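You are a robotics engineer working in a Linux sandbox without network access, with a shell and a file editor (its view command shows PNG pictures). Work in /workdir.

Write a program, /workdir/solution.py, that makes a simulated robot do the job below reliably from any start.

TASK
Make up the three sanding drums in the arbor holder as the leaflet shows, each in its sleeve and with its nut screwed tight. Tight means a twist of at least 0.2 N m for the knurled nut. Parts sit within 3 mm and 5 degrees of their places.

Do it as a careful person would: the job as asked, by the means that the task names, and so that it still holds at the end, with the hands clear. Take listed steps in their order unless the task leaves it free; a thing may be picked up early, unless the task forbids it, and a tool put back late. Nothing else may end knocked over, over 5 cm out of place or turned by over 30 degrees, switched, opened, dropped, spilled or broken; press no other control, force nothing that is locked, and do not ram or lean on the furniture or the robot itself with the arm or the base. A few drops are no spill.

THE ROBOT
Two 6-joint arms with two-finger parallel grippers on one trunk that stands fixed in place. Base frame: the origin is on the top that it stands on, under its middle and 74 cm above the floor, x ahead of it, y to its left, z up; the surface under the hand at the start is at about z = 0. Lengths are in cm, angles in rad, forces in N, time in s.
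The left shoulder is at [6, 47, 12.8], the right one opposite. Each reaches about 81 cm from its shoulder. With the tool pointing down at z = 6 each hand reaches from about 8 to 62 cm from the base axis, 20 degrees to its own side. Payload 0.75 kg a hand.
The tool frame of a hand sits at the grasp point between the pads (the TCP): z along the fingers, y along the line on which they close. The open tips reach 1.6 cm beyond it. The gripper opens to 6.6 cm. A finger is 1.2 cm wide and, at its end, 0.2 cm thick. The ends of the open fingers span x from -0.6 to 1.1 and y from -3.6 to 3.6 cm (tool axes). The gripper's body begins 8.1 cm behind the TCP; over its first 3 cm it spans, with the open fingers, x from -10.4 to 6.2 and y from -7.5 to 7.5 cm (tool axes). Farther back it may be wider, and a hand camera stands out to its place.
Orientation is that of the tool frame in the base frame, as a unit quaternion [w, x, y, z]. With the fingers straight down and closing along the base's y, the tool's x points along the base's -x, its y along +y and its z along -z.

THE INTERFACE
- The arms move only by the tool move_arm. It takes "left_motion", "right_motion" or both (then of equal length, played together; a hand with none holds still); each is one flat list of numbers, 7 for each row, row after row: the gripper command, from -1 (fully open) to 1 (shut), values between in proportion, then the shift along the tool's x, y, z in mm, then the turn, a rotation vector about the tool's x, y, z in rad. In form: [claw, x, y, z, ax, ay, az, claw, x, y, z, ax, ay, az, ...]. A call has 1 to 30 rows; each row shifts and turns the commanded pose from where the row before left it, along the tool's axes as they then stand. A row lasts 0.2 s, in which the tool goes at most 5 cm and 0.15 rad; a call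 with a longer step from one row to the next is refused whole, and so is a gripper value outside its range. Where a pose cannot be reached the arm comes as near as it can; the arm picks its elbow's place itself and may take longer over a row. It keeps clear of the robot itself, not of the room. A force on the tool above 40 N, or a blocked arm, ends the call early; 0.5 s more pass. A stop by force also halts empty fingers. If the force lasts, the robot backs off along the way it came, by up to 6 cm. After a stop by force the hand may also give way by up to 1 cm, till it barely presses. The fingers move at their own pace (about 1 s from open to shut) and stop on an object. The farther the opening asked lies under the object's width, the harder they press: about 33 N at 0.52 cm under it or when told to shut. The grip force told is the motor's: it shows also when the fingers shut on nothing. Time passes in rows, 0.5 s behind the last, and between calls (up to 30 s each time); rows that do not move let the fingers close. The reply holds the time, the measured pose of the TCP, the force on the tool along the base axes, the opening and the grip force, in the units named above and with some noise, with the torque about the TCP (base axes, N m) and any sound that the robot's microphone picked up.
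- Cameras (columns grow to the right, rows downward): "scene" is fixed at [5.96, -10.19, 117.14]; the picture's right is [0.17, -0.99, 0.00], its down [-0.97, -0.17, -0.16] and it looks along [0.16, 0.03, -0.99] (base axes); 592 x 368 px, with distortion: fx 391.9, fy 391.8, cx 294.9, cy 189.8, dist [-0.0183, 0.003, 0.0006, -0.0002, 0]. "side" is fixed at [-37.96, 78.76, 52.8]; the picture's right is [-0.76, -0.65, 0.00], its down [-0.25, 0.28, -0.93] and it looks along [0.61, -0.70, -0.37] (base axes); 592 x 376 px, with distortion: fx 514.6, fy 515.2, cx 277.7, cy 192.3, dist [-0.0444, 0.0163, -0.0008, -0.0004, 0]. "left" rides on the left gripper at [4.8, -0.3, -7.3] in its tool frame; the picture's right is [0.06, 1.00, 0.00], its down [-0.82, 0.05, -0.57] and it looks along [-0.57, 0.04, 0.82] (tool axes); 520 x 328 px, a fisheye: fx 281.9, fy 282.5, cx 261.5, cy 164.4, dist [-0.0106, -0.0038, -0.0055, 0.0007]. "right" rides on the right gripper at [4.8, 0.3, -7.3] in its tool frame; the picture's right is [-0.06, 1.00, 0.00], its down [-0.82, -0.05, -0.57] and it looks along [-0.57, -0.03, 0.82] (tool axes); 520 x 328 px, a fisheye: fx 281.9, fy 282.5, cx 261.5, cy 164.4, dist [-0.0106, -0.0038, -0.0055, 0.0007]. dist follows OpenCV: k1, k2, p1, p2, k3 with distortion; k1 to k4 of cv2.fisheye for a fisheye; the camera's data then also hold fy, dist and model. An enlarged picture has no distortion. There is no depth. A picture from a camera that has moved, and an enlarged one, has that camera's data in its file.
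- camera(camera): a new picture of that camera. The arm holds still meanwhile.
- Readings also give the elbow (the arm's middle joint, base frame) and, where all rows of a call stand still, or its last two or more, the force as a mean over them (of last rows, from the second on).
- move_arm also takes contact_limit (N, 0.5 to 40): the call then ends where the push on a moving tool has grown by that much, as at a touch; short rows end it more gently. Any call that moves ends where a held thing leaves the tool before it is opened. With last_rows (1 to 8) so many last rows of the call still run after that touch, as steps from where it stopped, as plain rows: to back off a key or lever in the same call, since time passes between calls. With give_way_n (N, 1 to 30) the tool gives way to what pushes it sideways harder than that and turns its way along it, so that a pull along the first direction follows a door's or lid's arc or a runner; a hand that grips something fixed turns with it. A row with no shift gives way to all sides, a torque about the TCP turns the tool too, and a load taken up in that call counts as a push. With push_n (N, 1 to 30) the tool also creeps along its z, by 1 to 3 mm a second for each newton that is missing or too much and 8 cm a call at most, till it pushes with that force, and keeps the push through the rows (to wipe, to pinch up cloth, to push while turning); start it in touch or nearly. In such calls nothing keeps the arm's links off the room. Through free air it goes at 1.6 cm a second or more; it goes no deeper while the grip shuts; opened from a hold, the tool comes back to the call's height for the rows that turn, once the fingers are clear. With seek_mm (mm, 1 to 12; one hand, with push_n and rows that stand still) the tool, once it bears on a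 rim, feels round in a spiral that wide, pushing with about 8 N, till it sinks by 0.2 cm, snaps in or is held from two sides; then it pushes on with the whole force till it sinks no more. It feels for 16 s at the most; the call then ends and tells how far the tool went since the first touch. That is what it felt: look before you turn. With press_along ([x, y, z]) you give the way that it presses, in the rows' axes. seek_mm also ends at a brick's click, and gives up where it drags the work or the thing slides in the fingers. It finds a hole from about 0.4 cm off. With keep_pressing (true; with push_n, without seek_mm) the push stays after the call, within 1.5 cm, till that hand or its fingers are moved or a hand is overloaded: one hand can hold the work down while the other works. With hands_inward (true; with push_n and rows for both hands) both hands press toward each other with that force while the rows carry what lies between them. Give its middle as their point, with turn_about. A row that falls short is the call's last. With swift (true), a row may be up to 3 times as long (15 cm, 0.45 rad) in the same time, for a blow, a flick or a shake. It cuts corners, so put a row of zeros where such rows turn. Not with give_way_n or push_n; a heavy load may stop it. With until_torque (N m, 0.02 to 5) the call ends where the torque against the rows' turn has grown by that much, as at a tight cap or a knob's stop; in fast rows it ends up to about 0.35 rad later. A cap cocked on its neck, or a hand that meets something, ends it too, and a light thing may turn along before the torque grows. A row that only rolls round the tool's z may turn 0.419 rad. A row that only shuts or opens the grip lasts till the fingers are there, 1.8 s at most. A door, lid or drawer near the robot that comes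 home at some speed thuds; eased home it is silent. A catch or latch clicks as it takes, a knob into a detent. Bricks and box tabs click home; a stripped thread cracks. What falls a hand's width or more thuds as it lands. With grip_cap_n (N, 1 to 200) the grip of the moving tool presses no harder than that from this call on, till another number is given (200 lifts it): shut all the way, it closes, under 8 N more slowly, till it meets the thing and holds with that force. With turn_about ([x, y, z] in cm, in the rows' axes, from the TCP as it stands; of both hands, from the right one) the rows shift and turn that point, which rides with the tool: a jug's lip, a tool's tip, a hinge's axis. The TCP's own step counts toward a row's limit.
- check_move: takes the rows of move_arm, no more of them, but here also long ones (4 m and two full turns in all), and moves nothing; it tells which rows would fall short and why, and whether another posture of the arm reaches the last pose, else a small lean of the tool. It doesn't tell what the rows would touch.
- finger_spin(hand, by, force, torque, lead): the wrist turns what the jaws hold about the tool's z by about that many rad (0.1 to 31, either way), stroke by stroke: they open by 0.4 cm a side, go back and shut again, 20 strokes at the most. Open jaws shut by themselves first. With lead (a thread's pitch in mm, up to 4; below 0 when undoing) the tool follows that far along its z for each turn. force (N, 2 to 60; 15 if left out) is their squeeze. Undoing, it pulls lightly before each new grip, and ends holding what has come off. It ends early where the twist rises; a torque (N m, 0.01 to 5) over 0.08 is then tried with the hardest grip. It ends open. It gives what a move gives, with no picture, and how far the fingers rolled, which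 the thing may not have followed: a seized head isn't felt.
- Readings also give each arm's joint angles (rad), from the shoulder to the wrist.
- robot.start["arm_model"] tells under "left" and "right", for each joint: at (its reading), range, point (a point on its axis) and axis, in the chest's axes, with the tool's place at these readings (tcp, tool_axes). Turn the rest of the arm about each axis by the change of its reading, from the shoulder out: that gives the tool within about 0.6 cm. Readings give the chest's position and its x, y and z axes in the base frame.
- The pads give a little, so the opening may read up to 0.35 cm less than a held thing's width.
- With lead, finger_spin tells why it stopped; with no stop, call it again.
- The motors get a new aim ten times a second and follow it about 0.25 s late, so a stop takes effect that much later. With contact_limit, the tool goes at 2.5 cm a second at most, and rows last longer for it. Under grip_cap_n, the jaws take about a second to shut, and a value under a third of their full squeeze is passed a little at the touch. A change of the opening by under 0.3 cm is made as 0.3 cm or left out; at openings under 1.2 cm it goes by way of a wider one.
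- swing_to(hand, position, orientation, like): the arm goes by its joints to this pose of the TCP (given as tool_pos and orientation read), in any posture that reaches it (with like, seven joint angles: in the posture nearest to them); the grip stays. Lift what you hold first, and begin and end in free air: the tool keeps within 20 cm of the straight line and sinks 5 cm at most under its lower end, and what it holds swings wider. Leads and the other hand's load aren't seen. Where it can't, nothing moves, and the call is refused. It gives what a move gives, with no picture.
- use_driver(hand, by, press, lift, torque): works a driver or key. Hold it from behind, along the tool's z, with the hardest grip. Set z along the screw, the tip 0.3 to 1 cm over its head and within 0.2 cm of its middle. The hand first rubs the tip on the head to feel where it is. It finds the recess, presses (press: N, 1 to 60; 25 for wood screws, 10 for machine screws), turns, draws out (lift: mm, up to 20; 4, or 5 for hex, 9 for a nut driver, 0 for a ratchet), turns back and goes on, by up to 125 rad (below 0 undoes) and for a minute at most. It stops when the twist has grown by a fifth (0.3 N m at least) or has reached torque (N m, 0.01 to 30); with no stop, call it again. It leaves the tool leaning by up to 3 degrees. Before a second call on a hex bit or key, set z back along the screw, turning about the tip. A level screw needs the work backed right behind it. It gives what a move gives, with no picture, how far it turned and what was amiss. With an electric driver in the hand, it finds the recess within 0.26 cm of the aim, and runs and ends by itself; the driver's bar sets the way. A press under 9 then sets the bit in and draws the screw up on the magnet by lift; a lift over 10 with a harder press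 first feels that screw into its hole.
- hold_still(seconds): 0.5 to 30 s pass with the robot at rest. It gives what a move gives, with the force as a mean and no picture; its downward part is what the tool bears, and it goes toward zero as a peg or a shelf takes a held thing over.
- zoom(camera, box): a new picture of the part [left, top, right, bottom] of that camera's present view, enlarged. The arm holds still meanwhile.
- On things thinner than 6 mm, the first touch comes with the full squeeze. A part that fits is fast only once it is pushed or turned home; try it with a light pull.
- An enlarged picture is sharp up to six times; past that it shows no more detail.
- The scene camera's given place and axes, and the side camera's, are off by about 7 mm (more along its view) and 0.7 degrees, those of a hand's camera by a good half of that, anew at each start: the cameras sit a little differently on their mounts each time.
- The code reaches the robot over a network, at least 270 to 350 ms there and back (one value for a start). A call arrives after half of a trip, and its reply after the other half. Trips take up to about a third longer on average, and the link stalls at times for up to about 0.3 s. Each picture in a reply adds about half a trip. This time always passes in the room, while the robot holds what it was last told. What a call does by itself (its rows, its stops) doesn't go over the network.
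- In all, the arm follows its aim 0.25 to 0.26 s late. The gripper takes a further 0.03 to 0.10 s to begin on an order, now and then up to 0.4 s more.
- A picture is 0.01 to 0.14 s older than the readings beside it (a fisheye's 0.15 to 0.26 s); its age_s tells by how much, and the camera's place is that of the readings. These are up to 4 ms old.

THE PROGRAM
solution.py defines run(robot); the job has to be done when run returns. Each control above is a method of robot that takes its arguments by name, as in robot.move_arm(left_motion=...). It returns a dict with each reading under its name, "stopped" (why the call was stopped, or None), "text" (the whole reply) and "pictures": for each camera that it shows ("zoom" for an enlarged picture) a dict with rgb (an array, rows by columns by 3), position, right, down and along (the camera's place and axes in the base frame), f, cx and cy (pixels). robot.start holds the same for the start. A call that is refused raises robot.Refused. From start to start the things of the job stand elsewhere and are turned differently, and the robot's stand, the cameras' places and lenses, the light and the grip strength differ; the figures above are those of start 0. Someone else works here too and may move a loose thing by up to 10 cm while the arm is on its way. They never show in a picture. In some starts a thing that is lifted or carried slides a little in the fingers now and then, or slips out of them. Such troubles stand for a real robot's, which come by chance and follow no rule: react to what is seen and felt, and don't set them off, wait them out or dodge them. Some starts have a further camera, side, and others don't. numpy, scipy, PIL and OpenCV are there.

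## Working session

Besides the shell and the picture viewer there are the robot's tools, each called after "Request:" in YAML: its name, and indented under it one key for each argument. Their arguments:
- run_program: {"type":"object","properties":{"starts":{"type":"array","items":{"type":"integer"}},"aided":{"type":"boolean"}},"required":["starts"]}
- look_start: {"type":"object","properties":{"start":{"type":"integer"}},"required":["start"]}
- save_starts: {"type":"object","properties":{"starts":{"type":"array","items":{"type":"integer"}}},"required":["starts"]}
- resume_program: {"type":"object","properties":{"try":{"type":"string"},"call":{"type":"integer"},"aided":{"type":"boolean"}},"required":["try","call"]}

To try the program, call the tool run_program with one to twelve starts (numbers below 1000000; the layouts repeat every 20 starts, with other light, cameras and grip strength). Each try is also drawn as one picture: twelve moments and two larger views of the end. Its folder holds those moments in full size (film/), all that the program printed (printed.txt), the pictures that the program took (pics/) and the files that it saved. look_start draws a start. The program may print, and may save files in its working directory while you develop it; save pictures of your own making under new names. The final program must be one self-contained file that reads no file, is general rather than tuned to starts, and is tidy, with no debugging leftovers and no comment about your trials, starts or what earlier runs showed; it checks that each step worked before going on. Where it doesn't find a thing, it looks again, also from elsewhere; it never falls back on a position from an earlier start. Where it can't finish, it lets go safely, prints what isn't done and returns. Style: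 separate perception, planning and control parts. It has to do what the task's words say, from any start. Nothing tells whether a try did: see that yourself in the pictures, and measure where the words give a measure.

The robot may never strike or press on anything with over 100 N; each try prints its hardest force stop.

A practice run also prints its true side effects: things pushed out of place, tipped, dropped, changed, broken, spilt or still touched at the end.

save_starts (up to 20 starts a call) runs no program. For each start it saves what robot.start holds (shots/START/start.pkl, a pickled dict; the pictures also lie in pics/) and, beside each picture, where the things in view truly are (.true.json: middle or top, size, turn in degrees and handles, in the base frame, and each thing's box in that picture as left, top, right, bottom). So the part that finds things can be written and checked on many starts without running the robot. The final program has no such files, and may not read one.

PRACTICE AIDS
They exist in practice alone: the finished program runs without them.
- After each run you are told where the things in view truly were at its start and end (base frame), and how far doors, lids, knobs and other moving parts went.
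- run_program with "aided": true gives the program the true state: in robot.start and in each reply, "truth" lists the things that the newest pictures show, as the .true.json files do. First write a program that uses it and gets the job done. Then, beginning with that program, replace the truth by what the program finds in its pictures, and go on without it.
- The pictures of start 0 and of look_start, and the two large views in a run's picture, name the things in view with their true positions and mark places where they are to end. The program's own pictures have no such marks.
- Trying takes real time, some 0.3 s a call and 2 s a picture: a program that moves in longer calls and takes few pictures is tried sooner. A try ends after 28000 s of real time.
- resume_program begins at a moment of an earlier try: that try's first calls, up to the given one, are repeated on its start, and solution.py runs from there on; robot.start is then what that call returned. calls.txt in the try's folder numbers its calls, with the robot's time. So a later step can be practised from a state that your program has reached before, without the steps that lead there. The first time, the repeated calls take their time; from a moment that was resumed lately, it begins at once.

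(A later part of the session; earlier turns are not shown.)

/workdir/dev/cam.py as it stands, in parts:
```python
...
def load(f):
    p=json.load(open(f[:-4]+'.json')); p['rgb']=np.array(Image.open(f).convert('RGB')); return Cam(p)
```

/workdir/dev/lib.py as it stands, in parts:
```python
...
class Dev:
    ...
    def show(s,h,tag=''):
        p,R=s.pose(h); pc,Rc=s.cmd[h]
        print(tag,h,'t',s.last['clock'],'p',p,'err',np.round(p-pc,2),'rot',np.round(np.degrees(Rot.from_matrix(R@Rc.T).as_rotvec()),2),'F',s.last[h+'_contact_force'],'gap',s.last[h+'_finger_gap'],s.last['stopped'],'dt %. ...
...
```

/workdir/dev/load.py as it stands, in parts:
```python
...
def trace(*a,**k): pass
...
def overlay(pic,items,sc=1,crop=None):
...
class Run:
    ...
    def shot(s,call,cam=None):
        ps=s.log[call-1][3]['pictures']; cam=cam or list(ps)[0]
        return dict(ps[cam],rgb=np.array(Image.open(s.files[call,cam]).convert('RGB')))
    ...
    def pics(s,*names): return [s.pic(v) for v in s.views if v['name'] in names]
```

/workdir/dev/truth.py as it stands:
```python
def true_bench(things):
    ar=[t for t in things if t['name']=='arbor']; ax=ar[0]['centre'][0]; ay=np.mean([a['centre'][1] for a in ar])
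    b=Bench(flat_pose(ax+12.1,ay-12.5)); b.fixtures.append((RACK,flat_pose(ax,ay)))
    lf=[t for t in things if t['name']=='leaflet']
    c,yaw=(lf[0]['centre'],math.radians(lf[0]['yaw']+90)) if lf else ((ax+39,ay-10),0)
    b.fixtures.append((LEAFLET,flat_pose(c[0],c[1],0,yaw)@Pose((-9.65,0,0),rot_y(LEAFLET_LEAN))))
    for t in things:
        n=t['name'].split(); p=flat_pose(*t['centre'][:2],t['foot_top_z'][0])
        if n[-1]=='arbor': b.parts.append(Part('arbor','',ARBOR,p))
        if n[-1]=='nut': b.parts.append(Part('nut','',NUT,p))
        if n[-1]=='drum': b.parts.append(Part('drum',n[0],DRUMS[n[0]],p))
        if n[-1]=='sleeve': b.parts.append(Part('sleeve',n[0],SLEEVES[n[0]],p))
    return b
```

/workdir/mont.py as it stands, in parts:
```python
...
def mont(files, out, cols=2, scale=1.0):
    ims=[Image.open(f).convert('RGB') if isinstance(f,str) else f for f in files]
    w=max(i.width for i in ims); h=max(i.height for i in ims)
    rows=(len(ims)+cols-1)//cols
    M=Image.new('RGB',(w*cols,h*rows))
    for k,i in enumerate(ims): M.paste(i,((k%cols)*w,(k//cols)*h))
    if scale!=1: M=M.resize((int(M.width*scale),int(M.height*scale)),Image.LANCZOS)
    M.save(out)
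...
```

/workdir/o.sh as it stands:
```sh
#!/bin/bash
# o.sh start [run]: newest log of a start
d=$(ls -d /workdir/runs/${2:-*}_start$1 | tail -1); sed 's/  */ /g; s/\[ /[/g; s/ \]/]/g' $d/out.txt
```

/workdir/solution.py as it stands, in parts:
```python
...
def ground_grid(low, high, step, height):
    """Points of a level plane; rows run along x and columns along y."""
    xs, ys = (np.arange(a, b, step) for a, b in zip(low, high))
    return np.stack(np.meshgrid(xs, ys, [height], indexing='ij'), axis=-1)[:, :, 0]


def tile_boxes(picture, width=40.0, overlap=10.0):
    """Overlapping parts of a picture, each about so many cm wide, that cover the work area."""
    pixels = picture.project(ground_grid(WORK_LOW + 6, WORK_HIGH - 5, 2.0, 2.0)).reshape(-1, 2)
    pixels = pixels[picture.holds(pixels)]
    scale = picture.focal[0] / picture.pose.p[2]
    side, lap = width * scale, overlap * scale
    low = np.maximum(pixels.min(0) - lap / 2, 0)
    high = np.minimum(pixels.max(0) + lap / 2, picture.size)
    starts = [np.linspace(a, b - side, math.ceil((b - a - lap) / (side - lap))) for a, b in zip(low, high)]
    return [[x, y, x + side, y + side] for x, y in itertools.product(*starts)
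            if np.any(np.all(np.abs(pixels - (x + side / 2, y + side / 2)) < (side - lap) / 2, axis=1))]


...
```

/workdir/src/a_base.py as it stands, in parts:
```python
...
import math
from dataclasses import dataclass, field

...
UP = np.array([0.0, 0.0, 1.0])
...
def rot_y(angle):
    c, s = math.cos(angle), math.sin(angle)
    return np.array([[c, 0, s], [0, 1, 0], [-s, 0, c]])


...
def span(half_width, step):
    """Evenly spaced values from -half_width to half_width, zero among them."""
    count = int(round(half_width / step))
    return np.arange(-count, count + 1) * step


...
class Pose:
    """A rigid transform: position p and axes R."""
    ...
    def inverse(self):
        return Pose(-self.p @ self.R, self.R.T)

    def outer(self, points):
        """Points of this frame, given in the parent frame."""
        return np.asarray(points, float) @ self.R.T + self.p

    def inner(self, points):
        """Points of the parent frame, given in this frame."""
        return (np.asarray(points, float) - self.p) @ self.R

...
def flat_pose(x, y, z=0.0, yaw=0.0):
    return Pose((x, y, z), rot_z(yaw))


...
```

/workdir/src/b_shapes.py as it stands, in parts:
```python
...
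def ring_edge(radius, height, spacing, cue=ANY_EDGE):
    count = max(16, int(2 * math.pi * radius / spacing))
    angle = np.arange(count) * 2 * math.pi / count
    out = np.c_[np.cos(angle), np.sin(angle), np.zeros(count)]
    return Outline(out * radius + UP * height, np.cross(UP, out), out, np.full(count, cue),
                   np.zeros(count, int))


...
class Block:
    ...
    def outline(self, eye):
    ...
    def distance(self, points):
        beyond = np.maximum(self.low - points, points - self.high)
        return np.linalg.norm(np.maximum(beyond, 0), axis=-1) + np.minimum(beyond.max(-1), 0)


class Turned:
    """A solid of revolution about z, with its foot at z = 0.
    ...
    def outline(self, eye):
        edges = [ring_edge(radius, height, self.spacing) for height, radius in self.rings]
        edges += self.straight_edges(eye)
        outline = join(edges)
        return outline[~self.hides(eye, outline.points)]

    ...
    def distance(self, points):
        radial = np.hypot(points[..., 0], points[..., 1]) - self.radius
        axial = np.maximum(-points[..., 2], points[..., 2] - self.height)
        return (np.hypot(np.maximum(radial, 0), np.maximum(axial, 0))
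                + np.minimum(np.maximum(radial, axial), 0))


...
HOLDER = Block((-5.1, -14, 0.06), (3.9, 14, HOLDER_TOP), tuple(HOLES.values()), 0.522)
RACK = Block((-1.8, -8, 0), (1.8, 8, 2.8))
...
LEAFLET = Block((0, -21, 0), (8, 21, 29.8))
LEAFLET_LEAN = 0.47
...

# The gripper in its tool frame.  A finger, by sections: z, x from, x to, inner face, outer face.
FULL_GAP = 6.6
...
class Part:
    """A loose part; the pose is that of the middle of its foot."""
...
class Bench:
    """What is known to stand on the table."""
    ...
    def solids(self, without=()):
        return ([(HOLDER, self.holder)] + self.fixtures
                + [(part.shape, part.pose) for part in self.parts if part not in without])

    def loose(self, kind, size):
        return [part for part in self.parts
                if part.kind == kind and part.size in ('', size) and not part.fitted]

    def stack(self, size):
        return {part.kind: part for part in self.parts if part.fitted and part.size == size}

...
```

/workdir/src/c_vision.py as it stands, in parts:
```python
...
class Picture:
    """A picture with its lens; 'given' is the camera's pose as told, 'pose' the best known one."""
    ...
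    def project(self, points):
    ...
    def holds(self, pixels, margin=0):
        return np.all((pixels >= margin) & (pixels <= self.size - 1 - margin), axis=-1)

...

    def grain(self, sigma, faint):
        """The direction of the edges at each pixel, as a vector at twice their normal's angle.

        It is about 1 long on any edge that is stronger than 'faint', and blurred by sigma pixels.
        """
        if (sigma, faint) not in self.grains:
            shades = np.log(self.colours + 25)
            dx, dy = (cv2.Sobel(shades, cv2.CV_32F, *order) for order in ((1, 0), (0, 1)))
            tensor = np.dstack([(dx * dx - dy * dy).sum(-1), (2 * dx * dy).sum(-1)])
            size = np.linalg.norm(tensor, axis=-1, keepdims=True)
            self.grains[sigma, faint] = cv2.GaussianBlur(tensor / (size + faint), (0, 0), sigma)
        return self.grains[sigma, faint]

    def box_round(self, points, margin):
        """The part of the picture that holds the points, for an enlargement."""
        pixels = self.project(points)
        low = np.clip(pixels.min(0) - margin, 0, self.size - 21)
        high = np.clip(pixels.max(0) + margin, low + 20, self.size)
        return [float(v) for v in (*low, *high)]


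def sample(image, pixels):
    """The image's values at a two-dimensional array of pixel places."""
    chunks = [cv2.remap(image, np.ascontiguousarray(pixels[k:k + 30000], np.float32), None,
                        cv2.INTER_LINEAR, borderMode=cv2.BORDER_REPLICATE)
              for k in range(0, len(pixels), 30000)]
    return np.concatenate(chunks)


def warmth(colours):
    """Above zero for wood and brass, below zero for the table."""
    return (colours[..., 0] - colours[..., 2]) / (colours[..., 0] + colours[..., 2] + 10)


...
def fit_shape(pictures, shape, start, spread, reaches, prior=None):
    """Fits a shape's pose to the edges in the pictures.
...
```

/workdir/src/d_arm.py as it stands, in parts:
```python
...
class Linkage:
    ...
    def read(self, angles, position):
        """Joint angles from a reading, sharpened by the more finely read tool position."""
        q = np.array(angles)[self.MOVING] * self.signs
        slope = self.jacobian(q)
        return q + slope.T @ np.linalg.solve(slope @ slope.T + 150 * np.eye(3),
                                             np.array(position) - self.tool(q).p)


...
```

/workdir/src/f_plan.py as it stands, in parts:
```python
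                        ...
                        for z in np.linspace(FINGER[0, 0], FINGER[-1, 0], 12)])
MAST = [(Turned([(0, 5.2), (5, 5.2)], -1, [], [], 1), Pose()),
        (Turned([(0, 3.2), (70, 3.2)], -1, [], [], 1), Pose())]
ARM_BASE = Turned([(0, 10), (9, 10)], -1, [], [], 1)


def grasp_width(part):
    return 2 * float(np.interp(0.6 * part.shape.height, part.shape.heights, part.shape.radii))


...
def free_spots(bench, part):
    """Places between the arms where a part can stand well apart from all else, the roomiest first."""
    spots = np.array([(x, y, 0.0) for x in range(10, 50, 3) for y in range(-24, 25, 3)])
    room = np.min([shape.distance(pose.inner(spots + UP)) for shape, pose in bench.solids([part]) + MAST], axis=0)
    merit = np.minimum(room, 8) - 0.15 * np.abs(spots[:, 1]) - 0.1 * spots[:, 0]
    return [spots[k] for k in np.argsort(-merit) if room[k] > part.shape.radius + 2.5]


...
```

View /tmp/a.png

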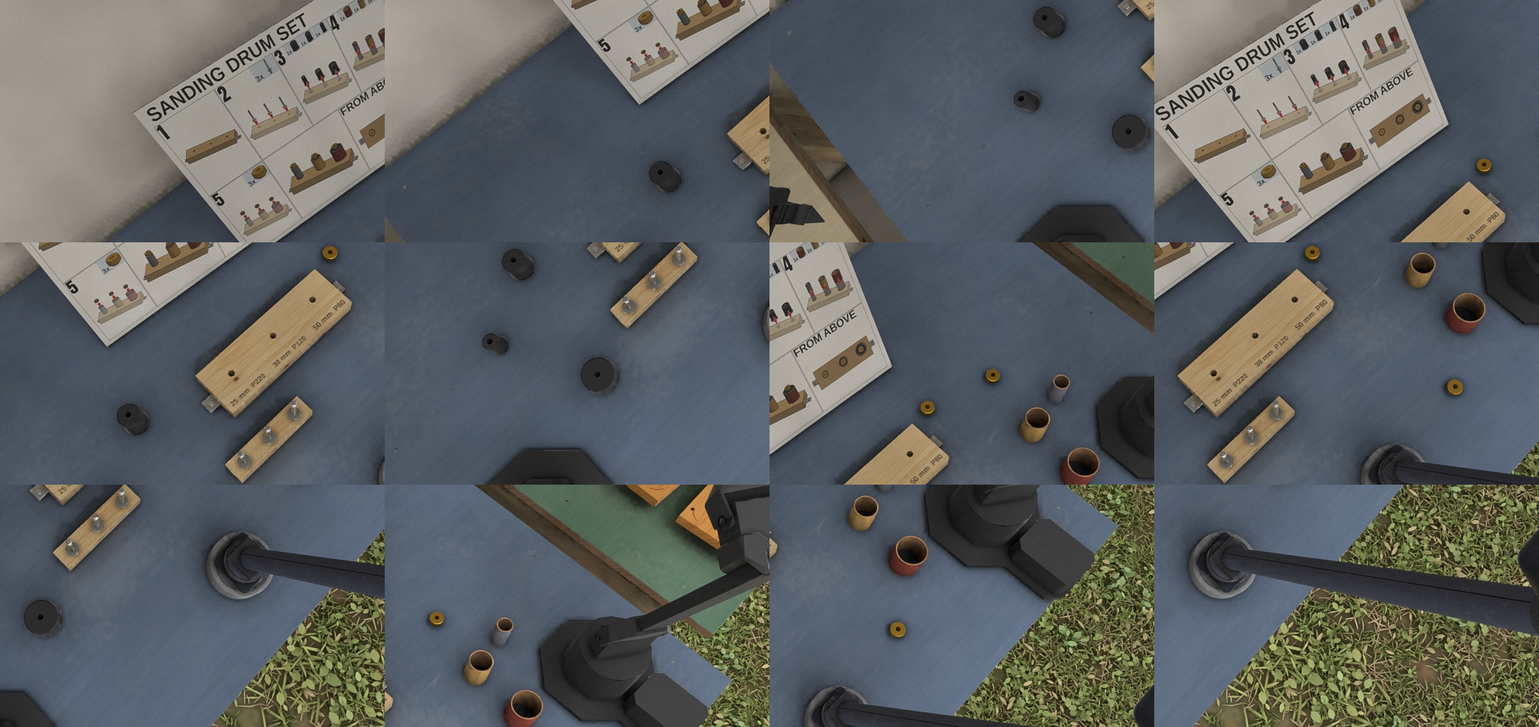

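```bash
cd /workdir && cat > src/e_survey.py <<'E'
# ======================================================================================
# Perception: what stands on the table
# ======================================================================================

WORK_LOW, WORK_HIGH = np.array([-10.0, -58.0]), np.array([70.0, 58.0])


def ground_grid(low, high, step, height):
    """Points of a level plane; rows run along x and columns along y."""
    xs, ys = (np.arange(a, b, step) for a, b in zip(low, high))
    return np.stack(np.meshgrid(xs, ys, [height], indexing='ij'), axis=-1)[:, :, 0]


def seen_ground(picture, height):
    """Points of the work area that lie in a picture."""
    points = ground_grid(WORK_LOW, WORK_HIGH, 1.0, height).reshape(-1, 3)
    return points[picture.holds(picture.project(points))]


def tile_boxes(picture, width=50.0, overlap=9.0):
    """Overlapping parts of a picture, each about so many cm wide, that cover the work area."""
    pixels = picture.project(seen_ground(picture, 2.0))
    scale = picture.focal[0] / picture.pose.p[2]
    size, lap = width * scale * picture.size / picture.size[0], overlap * scale
    corners = itertools.product(*(np.linspace(a, b - side, math.ceil((b - a - lap) / (side - lap)))
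                                  for a, b, side in zip(pixels.min(0), pixels.max(0), size)))
    return [[float(v) for v in (*corner, *(corner + size))] for corner in corners
            if np.any(np.all(np.abs(pixels - corner - size / 2) < size / 2 - lap, axis=1))]


def table_colour(picture):
    """The colour of the bare table, which is bluer than all that stands on it."""
    colours = sample(picture.colours, picture.project(seen_ground(picture, 0.0))[:, None])[:, 0]
    tint = warmth(colours)
    return np.median(colours[tint < np.percentile(tint, 15) + 0.08], axis=0)


def find_patch(picture, mask, height, half, sides):
    """The score and pose of the level rectangle that the mask fills best, but not beyond these sides."""
    step, gap, band = 0.25, 2, 6
    rows, columns = (int(round(h / step)) for h in half)
    boxes = {'inside': (-rows, rows, -columns, columns),
             'near': (-rows - gap - band, -rows - gap, -columns, columns),
             'far': (rows + gap, rows + gap + band, -columns, columns),
             'right': (-rows, rows, -columns - gap - band, -columns - gap),
             'left': (-rows, rows, columns + gap, columns + gap + band)}
    edge_x, edge_y = rows + gap + band, columns + gap + band
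    grid, best = ground_grid(WORK_LOW + (15, 0), WORK_HIGH, step, height), (-1.0, None)
    for yaw in span(0.45, 0.025):
        points = flat_pose(0, 0, 0, yaw).outer(grid)
        pixels = picture.project(points)
        sums = cv2.integral(sample(mask.astype(np.float32), pixels) * picture.holds(pixels))

        def corner(x, y):
            return sums[edge_x + x:sums.shape[0] - edge_x + x, edge_y + y:sums.shape[1] - edge_y + y]

        means = {name: (corner(x1, y1) - corner(x0, y1) - corner(x1, y0) + corner(x0, y0)) / (x1 - x0) / (y1 - y0)
                 for name, (x0, x1, y0, y1) in boxes.items()}
        beyond = np.array([means[side] for side in sides])
        scores = means['inside'] - (beyond.max(0) + beyond.mean(0)) / 2
        x, y = np.unravel_index(scores.argmax(), scores.shape)
        if scores[x, y] > best[0]:
            best = scores[x, y], flat_pose(*points[x + edge_x, y + edge_y, :2] - step / 2, 0.0, yaw)
    return best


def find_furniture(picture):
    """Rough poses of the holder, the rack and the leaflet; None for what does not show."""
    table = table_colour(picture)
    tint = warmth(picture.colours) - warmth(table)
    light = picture.colours.sum(-1) / table.sum()
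    wood, paper = (tint > 0.33) & (light > 1.1), (tint > 0.1) & (tint < 0.4) & (light > 1.2)
    poses = []
    for block in (HOLDER, RACK):
        score, pose = find_patch(picture, wood, block.high[2] - 0.5, (block.high - block.low)[:2] / 2,
                                 ('near', 'far', 'left', 'right'))
        trace('patch', score, pose)
        poses.append(pose @ Pose(-(block.high + block.low) * (0.5, 0.5, 0)) if score > 0.35 else None)
    score, pose = find_patch(picture, paper, 0.0, (1.0, LEAFLET.high[1]), ('near', 'left', 'right'))
    trace('patch', score, pose)
    return poses + [pose @ Pose((-1.0, 0, 0), rot_y(LEAFLET_LEAN)) if score > 0.35 else None]


def locate_block(picture, block, guess):
    """Fits a block that stands on the table."""
    return fit_shape([picture], block, guess, (1, 1, 1e-3, 1e-4, 1e-4, 0.05), (1.2, 0.7, 0.4, 0.2, 0.12))


def ring_kernels(radius, step):
    """Filters that answer to a circle's edge in a field of doubled edge directions."""
    x, y = np.meshgrid(*[span(radius + 2 * step, step)] * 2)
    weight = np.exp(-0.5 * ((np.hypot(x, y) - radius) / (0.6 * step)) ** 2)
    angle = 2 * np.arctan2(y, x)
    return [(weight * part(angle) / weight.sum()).astype(np.float32) for part in (np.cos, np.sin)]


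def ring_peaks(picture, shapes, step=0.1):
    """(shape, foot) wherever the rings on top of one of the shapes seem to show."""
    peaks = []
    for height in {shape.height for shape in shapes}:
        ground = seen_ground(picture, height)[:, :2]
        if len(ground) < 20:
            continue
        grid = ground_grid(ground.min(0) - 1, ground.max(0) + 1, step, height)
        pixels = picture.project(grid)
        grain = edge_directions(sample(picture.colours, pixels), 0.15) * picture.holds(pixels)[..., None]
        for shape in shapes:
            if shape.height == height:
                radii = [radius for z, radius in shape.rings if z > height - 0.35]
                scores = sum(cv2.filter2D(np.float32(grain[..., k]), -1, kernel) for radius in radii
                             for k, kernel in enumerate(ring_kernels(radius, step))) / len(radii)
                tops = np.argwhere((scores > 0.25) & (scores >= cv2.dilate(scores, np.ones((15, 15)))))
                tops = sorted(map(tuple, tops), key=lambda top: -scores[top])[:6]
                peaks += [(shape, grid[top] - UP * height) for top in tops]
    return peaks


def top_colours(picture, pose, radius, height):
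    """The middling colour along a circle on top of a part."""
    pixels = picture.project(pose.outer(ring_edge(radius, height, 0.2).points))
    return np.median(sample(picture.colours, pixels[:, None])[:, 0], axis=0)


def colours_agree(picture, part, table):
    """Whether the top of a standing part has the colours of its kind."""
    shape = part.shape
    middle = top_colours(picture, part.pose, 0.2, shape.height)
    face = top_colours(picture, part.pose, shape.bore + 0.1 if part.kind == 'sleeve' else 0.8, shape.height)
    tint, light = warmth(face) - warmth(table), face.sum() / table.sum()
    part.note = (tint, light, middle.sum() / face.sum())
    if part.kind == 'drum':
        return 0.1 < tint < 0.42 and light < 1.1 and middle.sum() < 0.8 * face.sum()
    return tint > (0.55 if part.kind == 'nut' else 0.3)


def find_parts(pictures, wanted, bench):
    """Gives those of the wanted parts a pose that stand in the pictures where nothing else is known."""
    sightings = []
    kinds = {part.shape: part for part in wanted}
    for picture in pictures:
        table = table_colour(picture)
        for shape, foot in ring_peaks(picture, list(kinds)):
            if bench.clearance(foot + UP * 0.7, wanted) < shape.radius - 0.6:
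                continue
            fit = fit_shape([picture], shape, Pose(foot), (0.3, 0.3, 0.1, 1e-3, 1e-3, 1e-4), (0.25, 0.15, 0.1))
            seen = replace(kinds[shape], pose=fit.pose)
            whole = fit.expected > 0.7 * len(shape.outline(fit.pose.inner(picture.pose.p)).cue)
            if whole and fit.support > 0.5 and colours_agree(picture, seen, table):
                sightings.append((fit.support, seen))
    found = []
    for support, seen in sorted(sightings, key=lambda sighting: -sighting[0]):
        takers = [part for part in wanted if part.shape is seen.shape and part not in found]
        if takers and all(np.linalg.norm(seen.pose.p - part.pose.p) > 2.0 for part in found):
            takers[0].pose = seen.pose
            found.append(takers[0])
            trace('found', seen, seen.pose.p, support, np.array(seen.note))
    _Dev.sightings = sightings
    return found
E
python3 - <<'E'
s=open('/workdir/src/a_base.py').read()
s=s.replace("from dataclasses import dataclass, field","from dataclasses import dataclass, field, replace")
open('/workdir/src/a_base.py','w').write(s)
s=open('/workdir/src/c_vision.py').read()
a=s.index('    def grain(self'); b=s.index('    def box_round')
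s=s[:a]+'''    def grain(self, sigma, faint):
        """The directions of the picture's edges, blurred by sigma pixels."""
        if (sigma, faint) not in self.grains:
            self.grains[sigma, faint] = cv2.GaussianBlur(edge_directions(self.colours, faint), (0, 0), sigma)
        return self.grains[sigma, faint]

'''+s[b:]
s=s.replace('''def warmth(colours):''','''def edge_directions(colours, faint):
    """At each pixel a vector at twice the angle of the edge's normal, about 1 long unless it is faint."""
    shades = np.log(colours + 25)
    dx, dy = (cv2.Sobel(shades, cv2.CV_32F, *order) for order in ((1, 0), (0, 1)))
    tensor = np.dstack([(dx * dx - dy * dy).sum(-1), (2 * dx * dy).sum(-1)])
    return tensor / (np.linalg.norm(tensor, axis=-1, keepdims=True) + faint)


def warmth(colours):''')
open('/workdir/src/c_vision.py','w').write(s)
s=open('/workdir/src/b_shapes.py').read()
s=s.replace('''    def loose(self, kind, size):''','''    def clearance(self, points, without=()):
        """How far points are from all that stands on the table."""
        return np.min([shape.distance(pose.inner(points)) for shape, pose in self.solids(without) + MAST], axis=0)

    def loose(self, kind, size):''')
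s=s.replace('''# The gripper in its tool frame.''','''MAST = [(Turned([(0, 5.2), (5, 5.2)], -1, [], [], 1), Pose()),
        (Turned([(0, 3.2), (70, 3.2)], -1, [], [], 1), Pose())]
ARM_BASE = Turned([(0, 10), (9, 10)], -1, [], [], 1)

# The gripper in its tool frame.''')
open('/workdir/src/b_shapes.py','w').write(s)
s=open('/workdir/src/f_plan.py').read()
a=s.index('MAST = ['); b=s.index('\n\ndef grasp_width')
s=s[:a]+s[b:]
s=s.replace("    room = np.min([shape.distance(pose.inner(spots + UP)) for shape, pose in bench.solids([part]) + MAST], axis=0)\n","    room = bench.clearance(spots + UP, [part])\n")
open('/workdir/src/f_plan.py','w').write(s)
E
cat > dev/t16.py <<'E'
from load import *
import time,load
exec(open('truth.py').read())
class _Dev: pass
load._Dev=_Dev
notes={'drum':[],'sleeve':[],'nut':[]}
for d in sorted(glob.glob('/workdir/runs/022_*')):
    r=Run(d.split('/')[-1]); t=time.time(); msgs=[]; load.trace=lambda *a: msgs.append(a)
    T=true_bench(r.start['truth']); scene=Picture(r.shot(5)); tiles=[Picture(r.shot(c)) for c in range(6,len(r.log)+1)]
    H,R,L=find_furniture(scene); sc=[round(m[1],2) for m in msgs]
    f=lambda P,Q: None if P is None else (np.r_[(P.p-Q.p)[:2],np.degrees(P.yaw-Q.yaw)]).round(1).tolist()
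    def best(block,P):
        p=min(tiles,key=lambda p:np.linalg.norm(p.project(P.p)-p.size/2)); return locate_block(p,block,P)
    fh,fr=best(HOLDER,H),best(RACK,R)
    print(d[-7:],sc,f(H,T.holder),f(fh.pose,T.holder),round(fh.support,2),'rack',f(fr.pose,T.fixtures[0][1]),round(fr.support,2),'leaf',f(L,T.fixtures[1][1]),'%.1fs'%(time.time()-t))
    b=Bench(fh.pose,[(RACK,fr.pose),(LEAFLET,L)]); W=[Part(p.kind,p.size,p.shape,Pose()) for p in T.parts if p.kind!='arbor']
    got=find_parts(tiles,W,b); A=fh.pose@T.holder.inverse()
    err=lambda g:min(np.linalg.norm(A.outer(p.pose.p)-g.pose.p) for p in T.parts if p.shape is g.shape)
    false=[(str(s),round(k,2),s.pose.p.round(0).tolist()) for k,s in _Dev.sightings if err(s)>2]
    for k,s in _Dev.sightings:
        if err(s)<2: notes[s.kind].append((k,*s.note))
    print('    found',len(got),'maxerr %.2f'%max(map(err,got)),'minsup %.2f'%min(m[3] for m in msgs if m[0]=='found'),'missing',[str(w) for w in W if w not in got],'false',false,'%.1fs'%(time.time()-t))
for k,v in notes.items(): print(k,np.min(v,0),np.max(v,0))
E
cd dev; python3 t16.py
```

```text
start22 [np.float64(0.84), np.float64(0.53), np.float64(0.97)] [-0.1, 0.6, -0.0] [-0.1, 0.5, 0.0] 0.91 rack [-0.1, 0.5, 0.1] 0.85 leaf [0.5, 0.2, -1.4] 1.4s
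    found 9 maxerr 0.11 minsup 0.74 missing [] false [('medium sleeve', 0.51, [37.0, -17.0, 0.0])] 13.6s
start23 [np.float64(0.88), np.float64(0.51), np.float64(0.95)] [-0.0, -0.2, -1.4] [-0.0, -0.2, 0.3] 0.94 rack [-0.1, -0.1, 0.4] 1.0 leaf [0.3, -0.1, 0.7] 1.1s
    found 9 maxerr 0.17 minsup 0.70 missing [] false [('medium drum', 0.5, [30.0, -11.0, -0.0]), ('small sleeve', 0.55, [8.0, -20.0, -0.0]), ('medium sleeve', 0.53, [22.0, -28.0, -0.0])] 12.9s
start26 [np.float64(0.81), np.float64(0.53), np.float64(0.99)] [-0.4, -0.6, -0.0] [-0.2, -0.5, 0.9] 0.46 rack [-0.2, -1.0, 0.9] 0.61 leaf [0.2, -0.2, 0.4] 1.1s
    found 8 maxerr 0.63 minsup 0.77 missing ['small sleeve'] false [('small sleeve', 0.54, [34.0, 0.0, 0.0]), ('small sleeve', 0.5, [33.0, -0.0, -0.0]), ('small sleeve', 0.55, [33.0, -0.0, -0.0]), ('small drum', 0.56, [6.0, 6.0, -0.0]), ('small drum', 0.52, [6.0, 6.0, -0.0]), ('small drum', 0.55, [6.0, 7.0, 0.0]), ('small sleeve', 0.58, [35.0, -1.0, 0.0]), ('medium drum', 0.54, [35.0, 0.0, -0.0]), ('medium sleeve', 0.51, [13.0, -27.0, 0.0])] 12.7s
start27 [np.float64(0.85), np.float64(0.38), np.float64(0.76)] [-0.5, -0.3, -1.4] [-0.7, -0.3, 0.3] 0.4 rack [11.0, -5.8, -25.5] 0.02 leaf [-0.3, -0.5, 0.2] 1.1s
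    found 9 maxerr 0.62 minsup 0.68 missing [] false [('medium drum', 0.58, [26.0, -31.0, 0.0]), ('medium drum', 0.55, [26.0, -31.0, 0.0]), ('small sleeve', 0.51, [15.0, 12.0, -0.0]), ('medium drum', 0.55, [26.0, -31.0, 0.0]), ('medium drum', 0.55, [26.0, -31.0, 0.0]), ('small sleeve', 0.52, [15.0, 12.0, -0.0]), ('small sleeve', 0.51, [15.0, 6.0, 0.0]), ('small sleeve', 0.53, [15.0, 6.0, 0.0])] 16.6s
start28 [np.float64(0.89), np.float64(0.6), np.float64(0.95)] [-0.8, 0.2, -1.4] [-0.4, 0.1, -0.5] 0.81 rack [-0.4, 0.3, -0.4] 0.72 leaf [0.3, 0.3, 0.1] 1.1s
    found 9 maxerr 0.47 minsup 0.76 missing [] false [('small drum', 0.51, [25.0, -11.0, -0.0]), ('small sleeve', 0.5, [46.0, -40.0, 0.0]), ('small drum', 0.65, [25.0, -10.0, 0.0]), ('small sleeve', 0.55, [47.0, -23.0, 0.0]), ('medium sleeve', 0.51, [45.0, -42.0, -0.0]), ('medium sleeve', 0.5, [45.0, -42.0, 0.0]), ('small drum', 0.58, [25.0, -10.0, 0.0])] 13.7sTraceback (most recent call last):
  File "/workdir/dev/t16.py", line 14, in <module>
    fh,fr=best(HOLDER,H),best(RACK,R)
          ~~~~^^^^^^^^^^
  File "/workdir/dev/t16.py", line 13, in best
    p=min(tiles,key=lambda p:np.linalg.norm(p.project(P.p)-p.size/2)); return locate_block(p,block,P)
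  File "/workdir/dev/t16.py", line 13, in <lambda>
    p=min(tiles,key=lambda p:np.linalg.norm(p.project(P.p)-p.size/2)); return locate_block(p,block,P)
                                                      ^^^
AttributeError: 'NoneType' object has no attribute 'p'
```

```bash
cd /workdir/dev && cat > t17.py <<'E'
from load import *
exec(open('truth.py').read())
ims=[]
for n in (26,27,30,32):
    r=Run('022_start%d'%n); T=true_bench(r.start['truth']); scene=Picture(r.shot(5)); tiles=[Picture(r.shot(c)) for c in range(6,len(r.log)+1)]
    p=min(tiles,key=lambda p:np.linalg.norm(p.project(T.holder.p+(-5,4,0))-p.size/2)); f=locate_block(p,HOLDER,T.holder)
    ims.append(overlay(p,[(HOLDER,f.pose)])); tb=table_colour(scene); print(n,tb,warmth(tb),table_colour(p))
    ims.append(Image.fromarray(np.clip((warmth(p.colours)-warmth(tb))*400+40,0,255).astype(np.uint8)))
    ims.append(Image.fromarray(np.clip((warmth(scene.colours)-warmth(tb))*400+40,0,255).astype(np.uint8)))
mont([i.convert('RGB') for i in ims],'/tmp/a.png',3,.9)
E
python3 t17.py
```

```text
26 [ 98.   113.31 131.2 ] -0.13878061 [102.08 117.02 134.74]
27 [ 80.55  93.8  108.35] -0.1398094 [100.32 115.85 133.32]
30 [114.01 131.38 151.23] -0.1352352 [111.69 128.27 147.1 ]
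32 [ 84.8   94.71 105.2 ] -0.10202169 [ 89.87 100.03 110.94]
```

View /tmp/a.png

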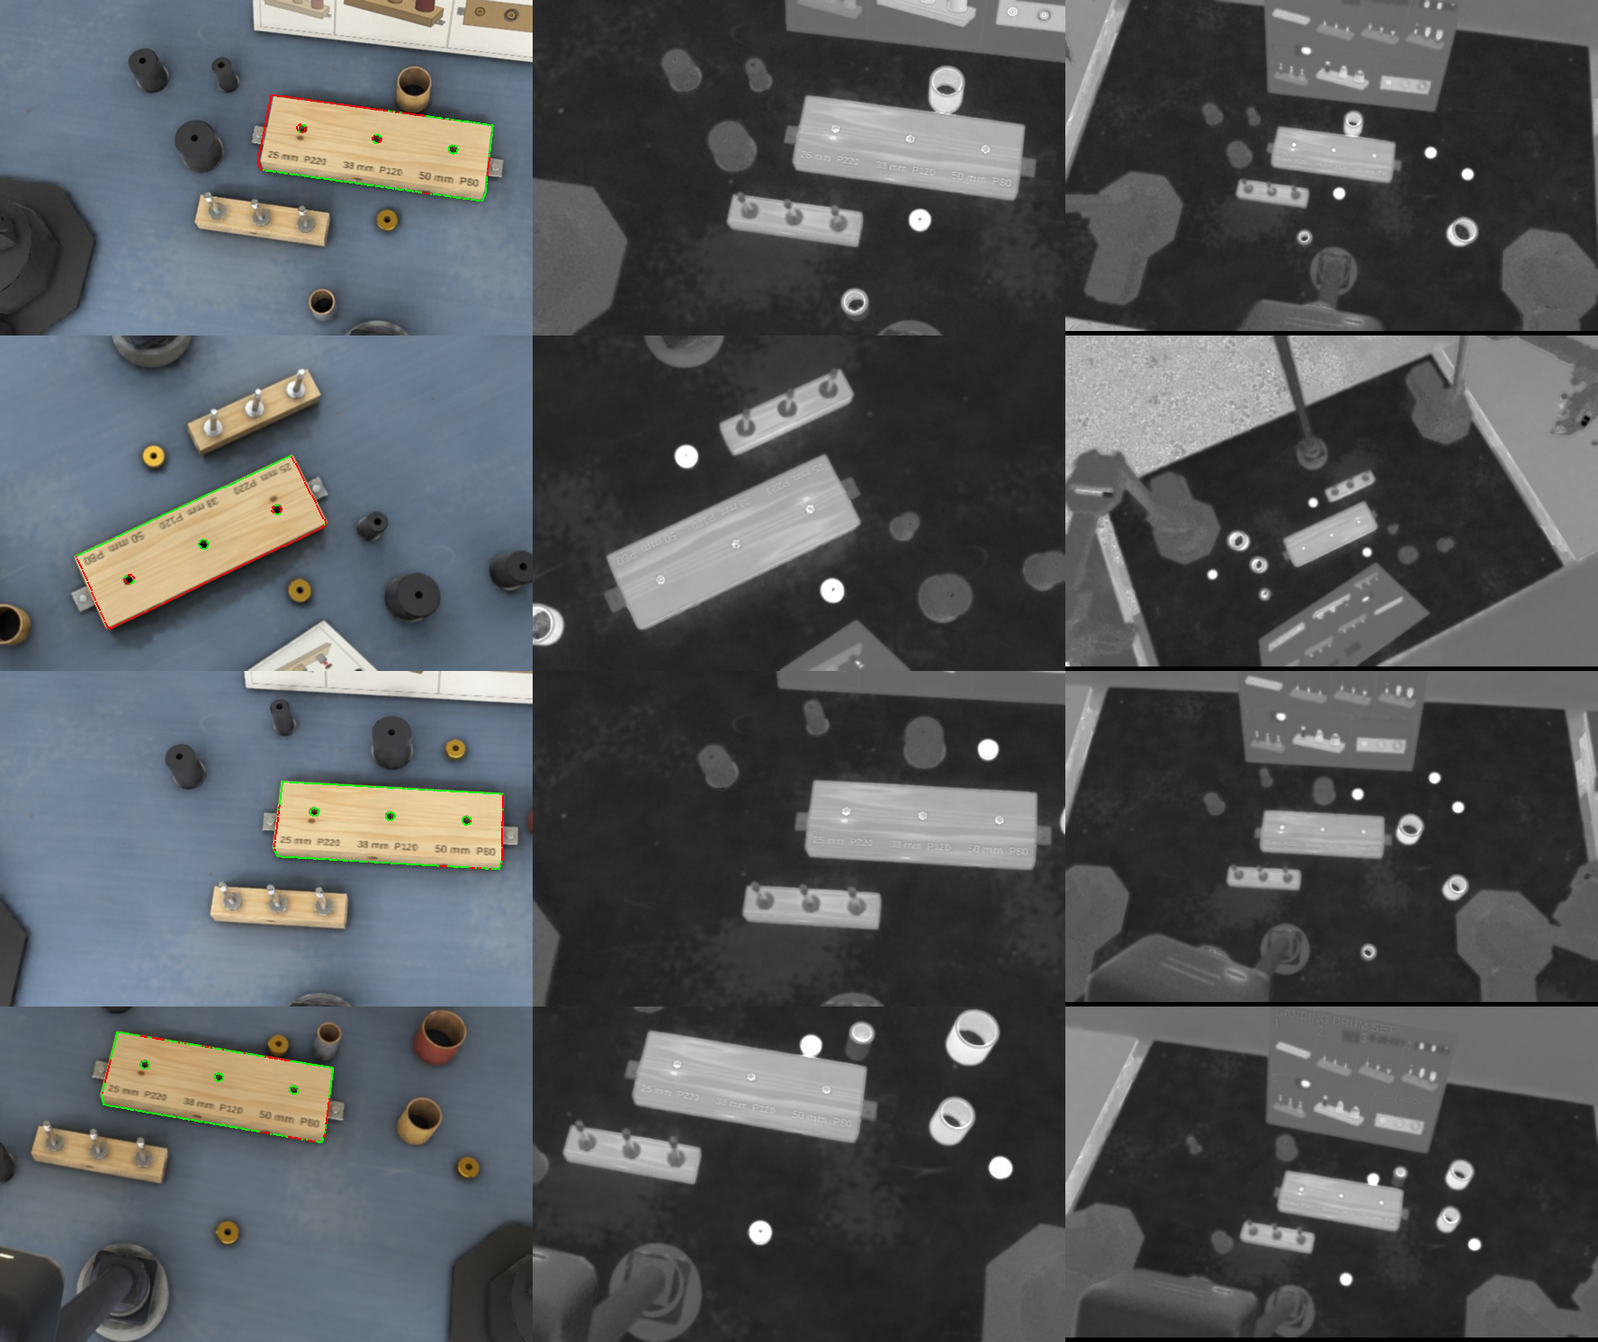

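```bash
cd /workdir/dev && ../o.sh 4 016 | grep holder | head -30; cat > t18.py <<'E'
from load import *
r=Run('016_start4'); P=r.pics('holder')[:9]
mont([overlay(p,[(HOLDER,p.items[0])]) for p in P],'/tmp/a.png',3,1)
for p in P[:3]: print(np.percentile(warmth(p.colours),[5,10,20,50,80,95]))
E
python3 t18.py
```

```text
[7 16s] holder 5.163 [11.85 12.33 -2.51 2.94 -1.36 1.99] 259 275
[9 20s] holder 1.245 [-3.06 -5.39 12.2 -0.56 -2.87 1.64] 255 288
[11 27s] holder 0.678 [-6.97 -4. -2.07 1.88 0.39 0.12] 193 235
[13 33s] holder 0.208 [-1.84 -0.97 0.86 -0.55 0.28 -0.37] 229 284
[15 37s] holder 0.147 [2.31 1.44 -0.99 -0.01 0.03 -0.02] 45 324
[17 39s] holder 0.137 [1.96 1.75 -0.93 0.11 0.07 -0.15] 251 307
[19 44s] holder 0.101 [-0.47 0.73 -0.22 0.04 -0.04 0.02] 89 271
[21 46s] holder 0.102 [-0.26 0.22 -0. 0. -0.01 0.04] 112 311
[23 48s] holder 0.098 [0.07 0.23 -0.12 -0.02 -0.02 0.02] 89 266
[25 54s] holder 0.101 [-1.15 0.17 -0.3 0.14 0.02 0.05] 184 274
[27 58s] holder 0.085 [-0.28 -0.05 0.1 -0.01 0.03 -0.01] 73 304
[29 60s] holder 0.083 [-0.28 0.29 -0.07 0. 0. -0.01] 52 268
[31 62s] holder 0.082 [-0.06 -0.12 -0.16 -0.03 0.01 -0.05] 101 274
[33 67s] holder 0.083 [-0.4 -0.17 -0.32 0. 0.03 -0.] 275 346
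[35 74s] holder 0.077 [-0.21 -0.37 -0.39 -0.01 -0.02 0.06] 313 350
[37 78s] holder 0.075 [-0.06 -0.11 0.04 -0.02 -0.01 0.] 88 276
[39 81s] holder 0.077 [-0.12 0.22 0.02 0.04 -0.02 0.01] 177 319
[41 83s] holder 0.073 [0.19 0.17 -0.12 0.02 0.03 -0.05] 90 247
[43 87s] holder 0.073 [0.43 -0.13 -0.13 0.02 0.01 -0.] 99 213
[45 90s] holder 0.072 [-0.4 0.24 -0.14 0.03 -0.01 0.] 102 308
[47 92s] holder 0.072 [-0.11 0. -0.04 -0.01 0.01 -0.04] 125 297
[49 95s] holder 0.072 [-0.05 -0.31 0.07 -0.03 0.01 0.01] 123 250
[51 100s] holder 0.072 [-0.26 0.05 -0.07 0.03 -0.01 0.01] 151 284
[138 223s] holder 5.293 [-4.59 -8.03 -8.33 -1.4 1.02 3.7] 152 239
[140 227s] holder 1.212 [3.32 -0.5 -7.48 -1.38 1.28 2.81] 151 254
[142 234s] holder 0.529 [0.76 5.77 2.18 0.42 -0.22 -0.03] 139 332
[144 235s] holder 0.489 [1.39 5.64 1.65 0.37 -0.28 -0.15] 154 276
[146 241s] holder 0.198 [-0.81 0.17 0.29 -0.35 -0.24 0.06] 224 321
[148 244s] holder 0.122 [-1.23 -0.35 -0.21 -0.17 0.03 0.03] 54 249
[150 249s] holder 0.121 [0.97 0.46 0.4 0.11 -0.15 -0.09] 169 201
[-0.14 -0.14 -0.14 -0.    0.05  0.2 ]
[-0.14 -0.13 -0.12  0.    0.1   0.21]
[-0.14 -0.14 -0.12  0.    0.15  0.23]
```

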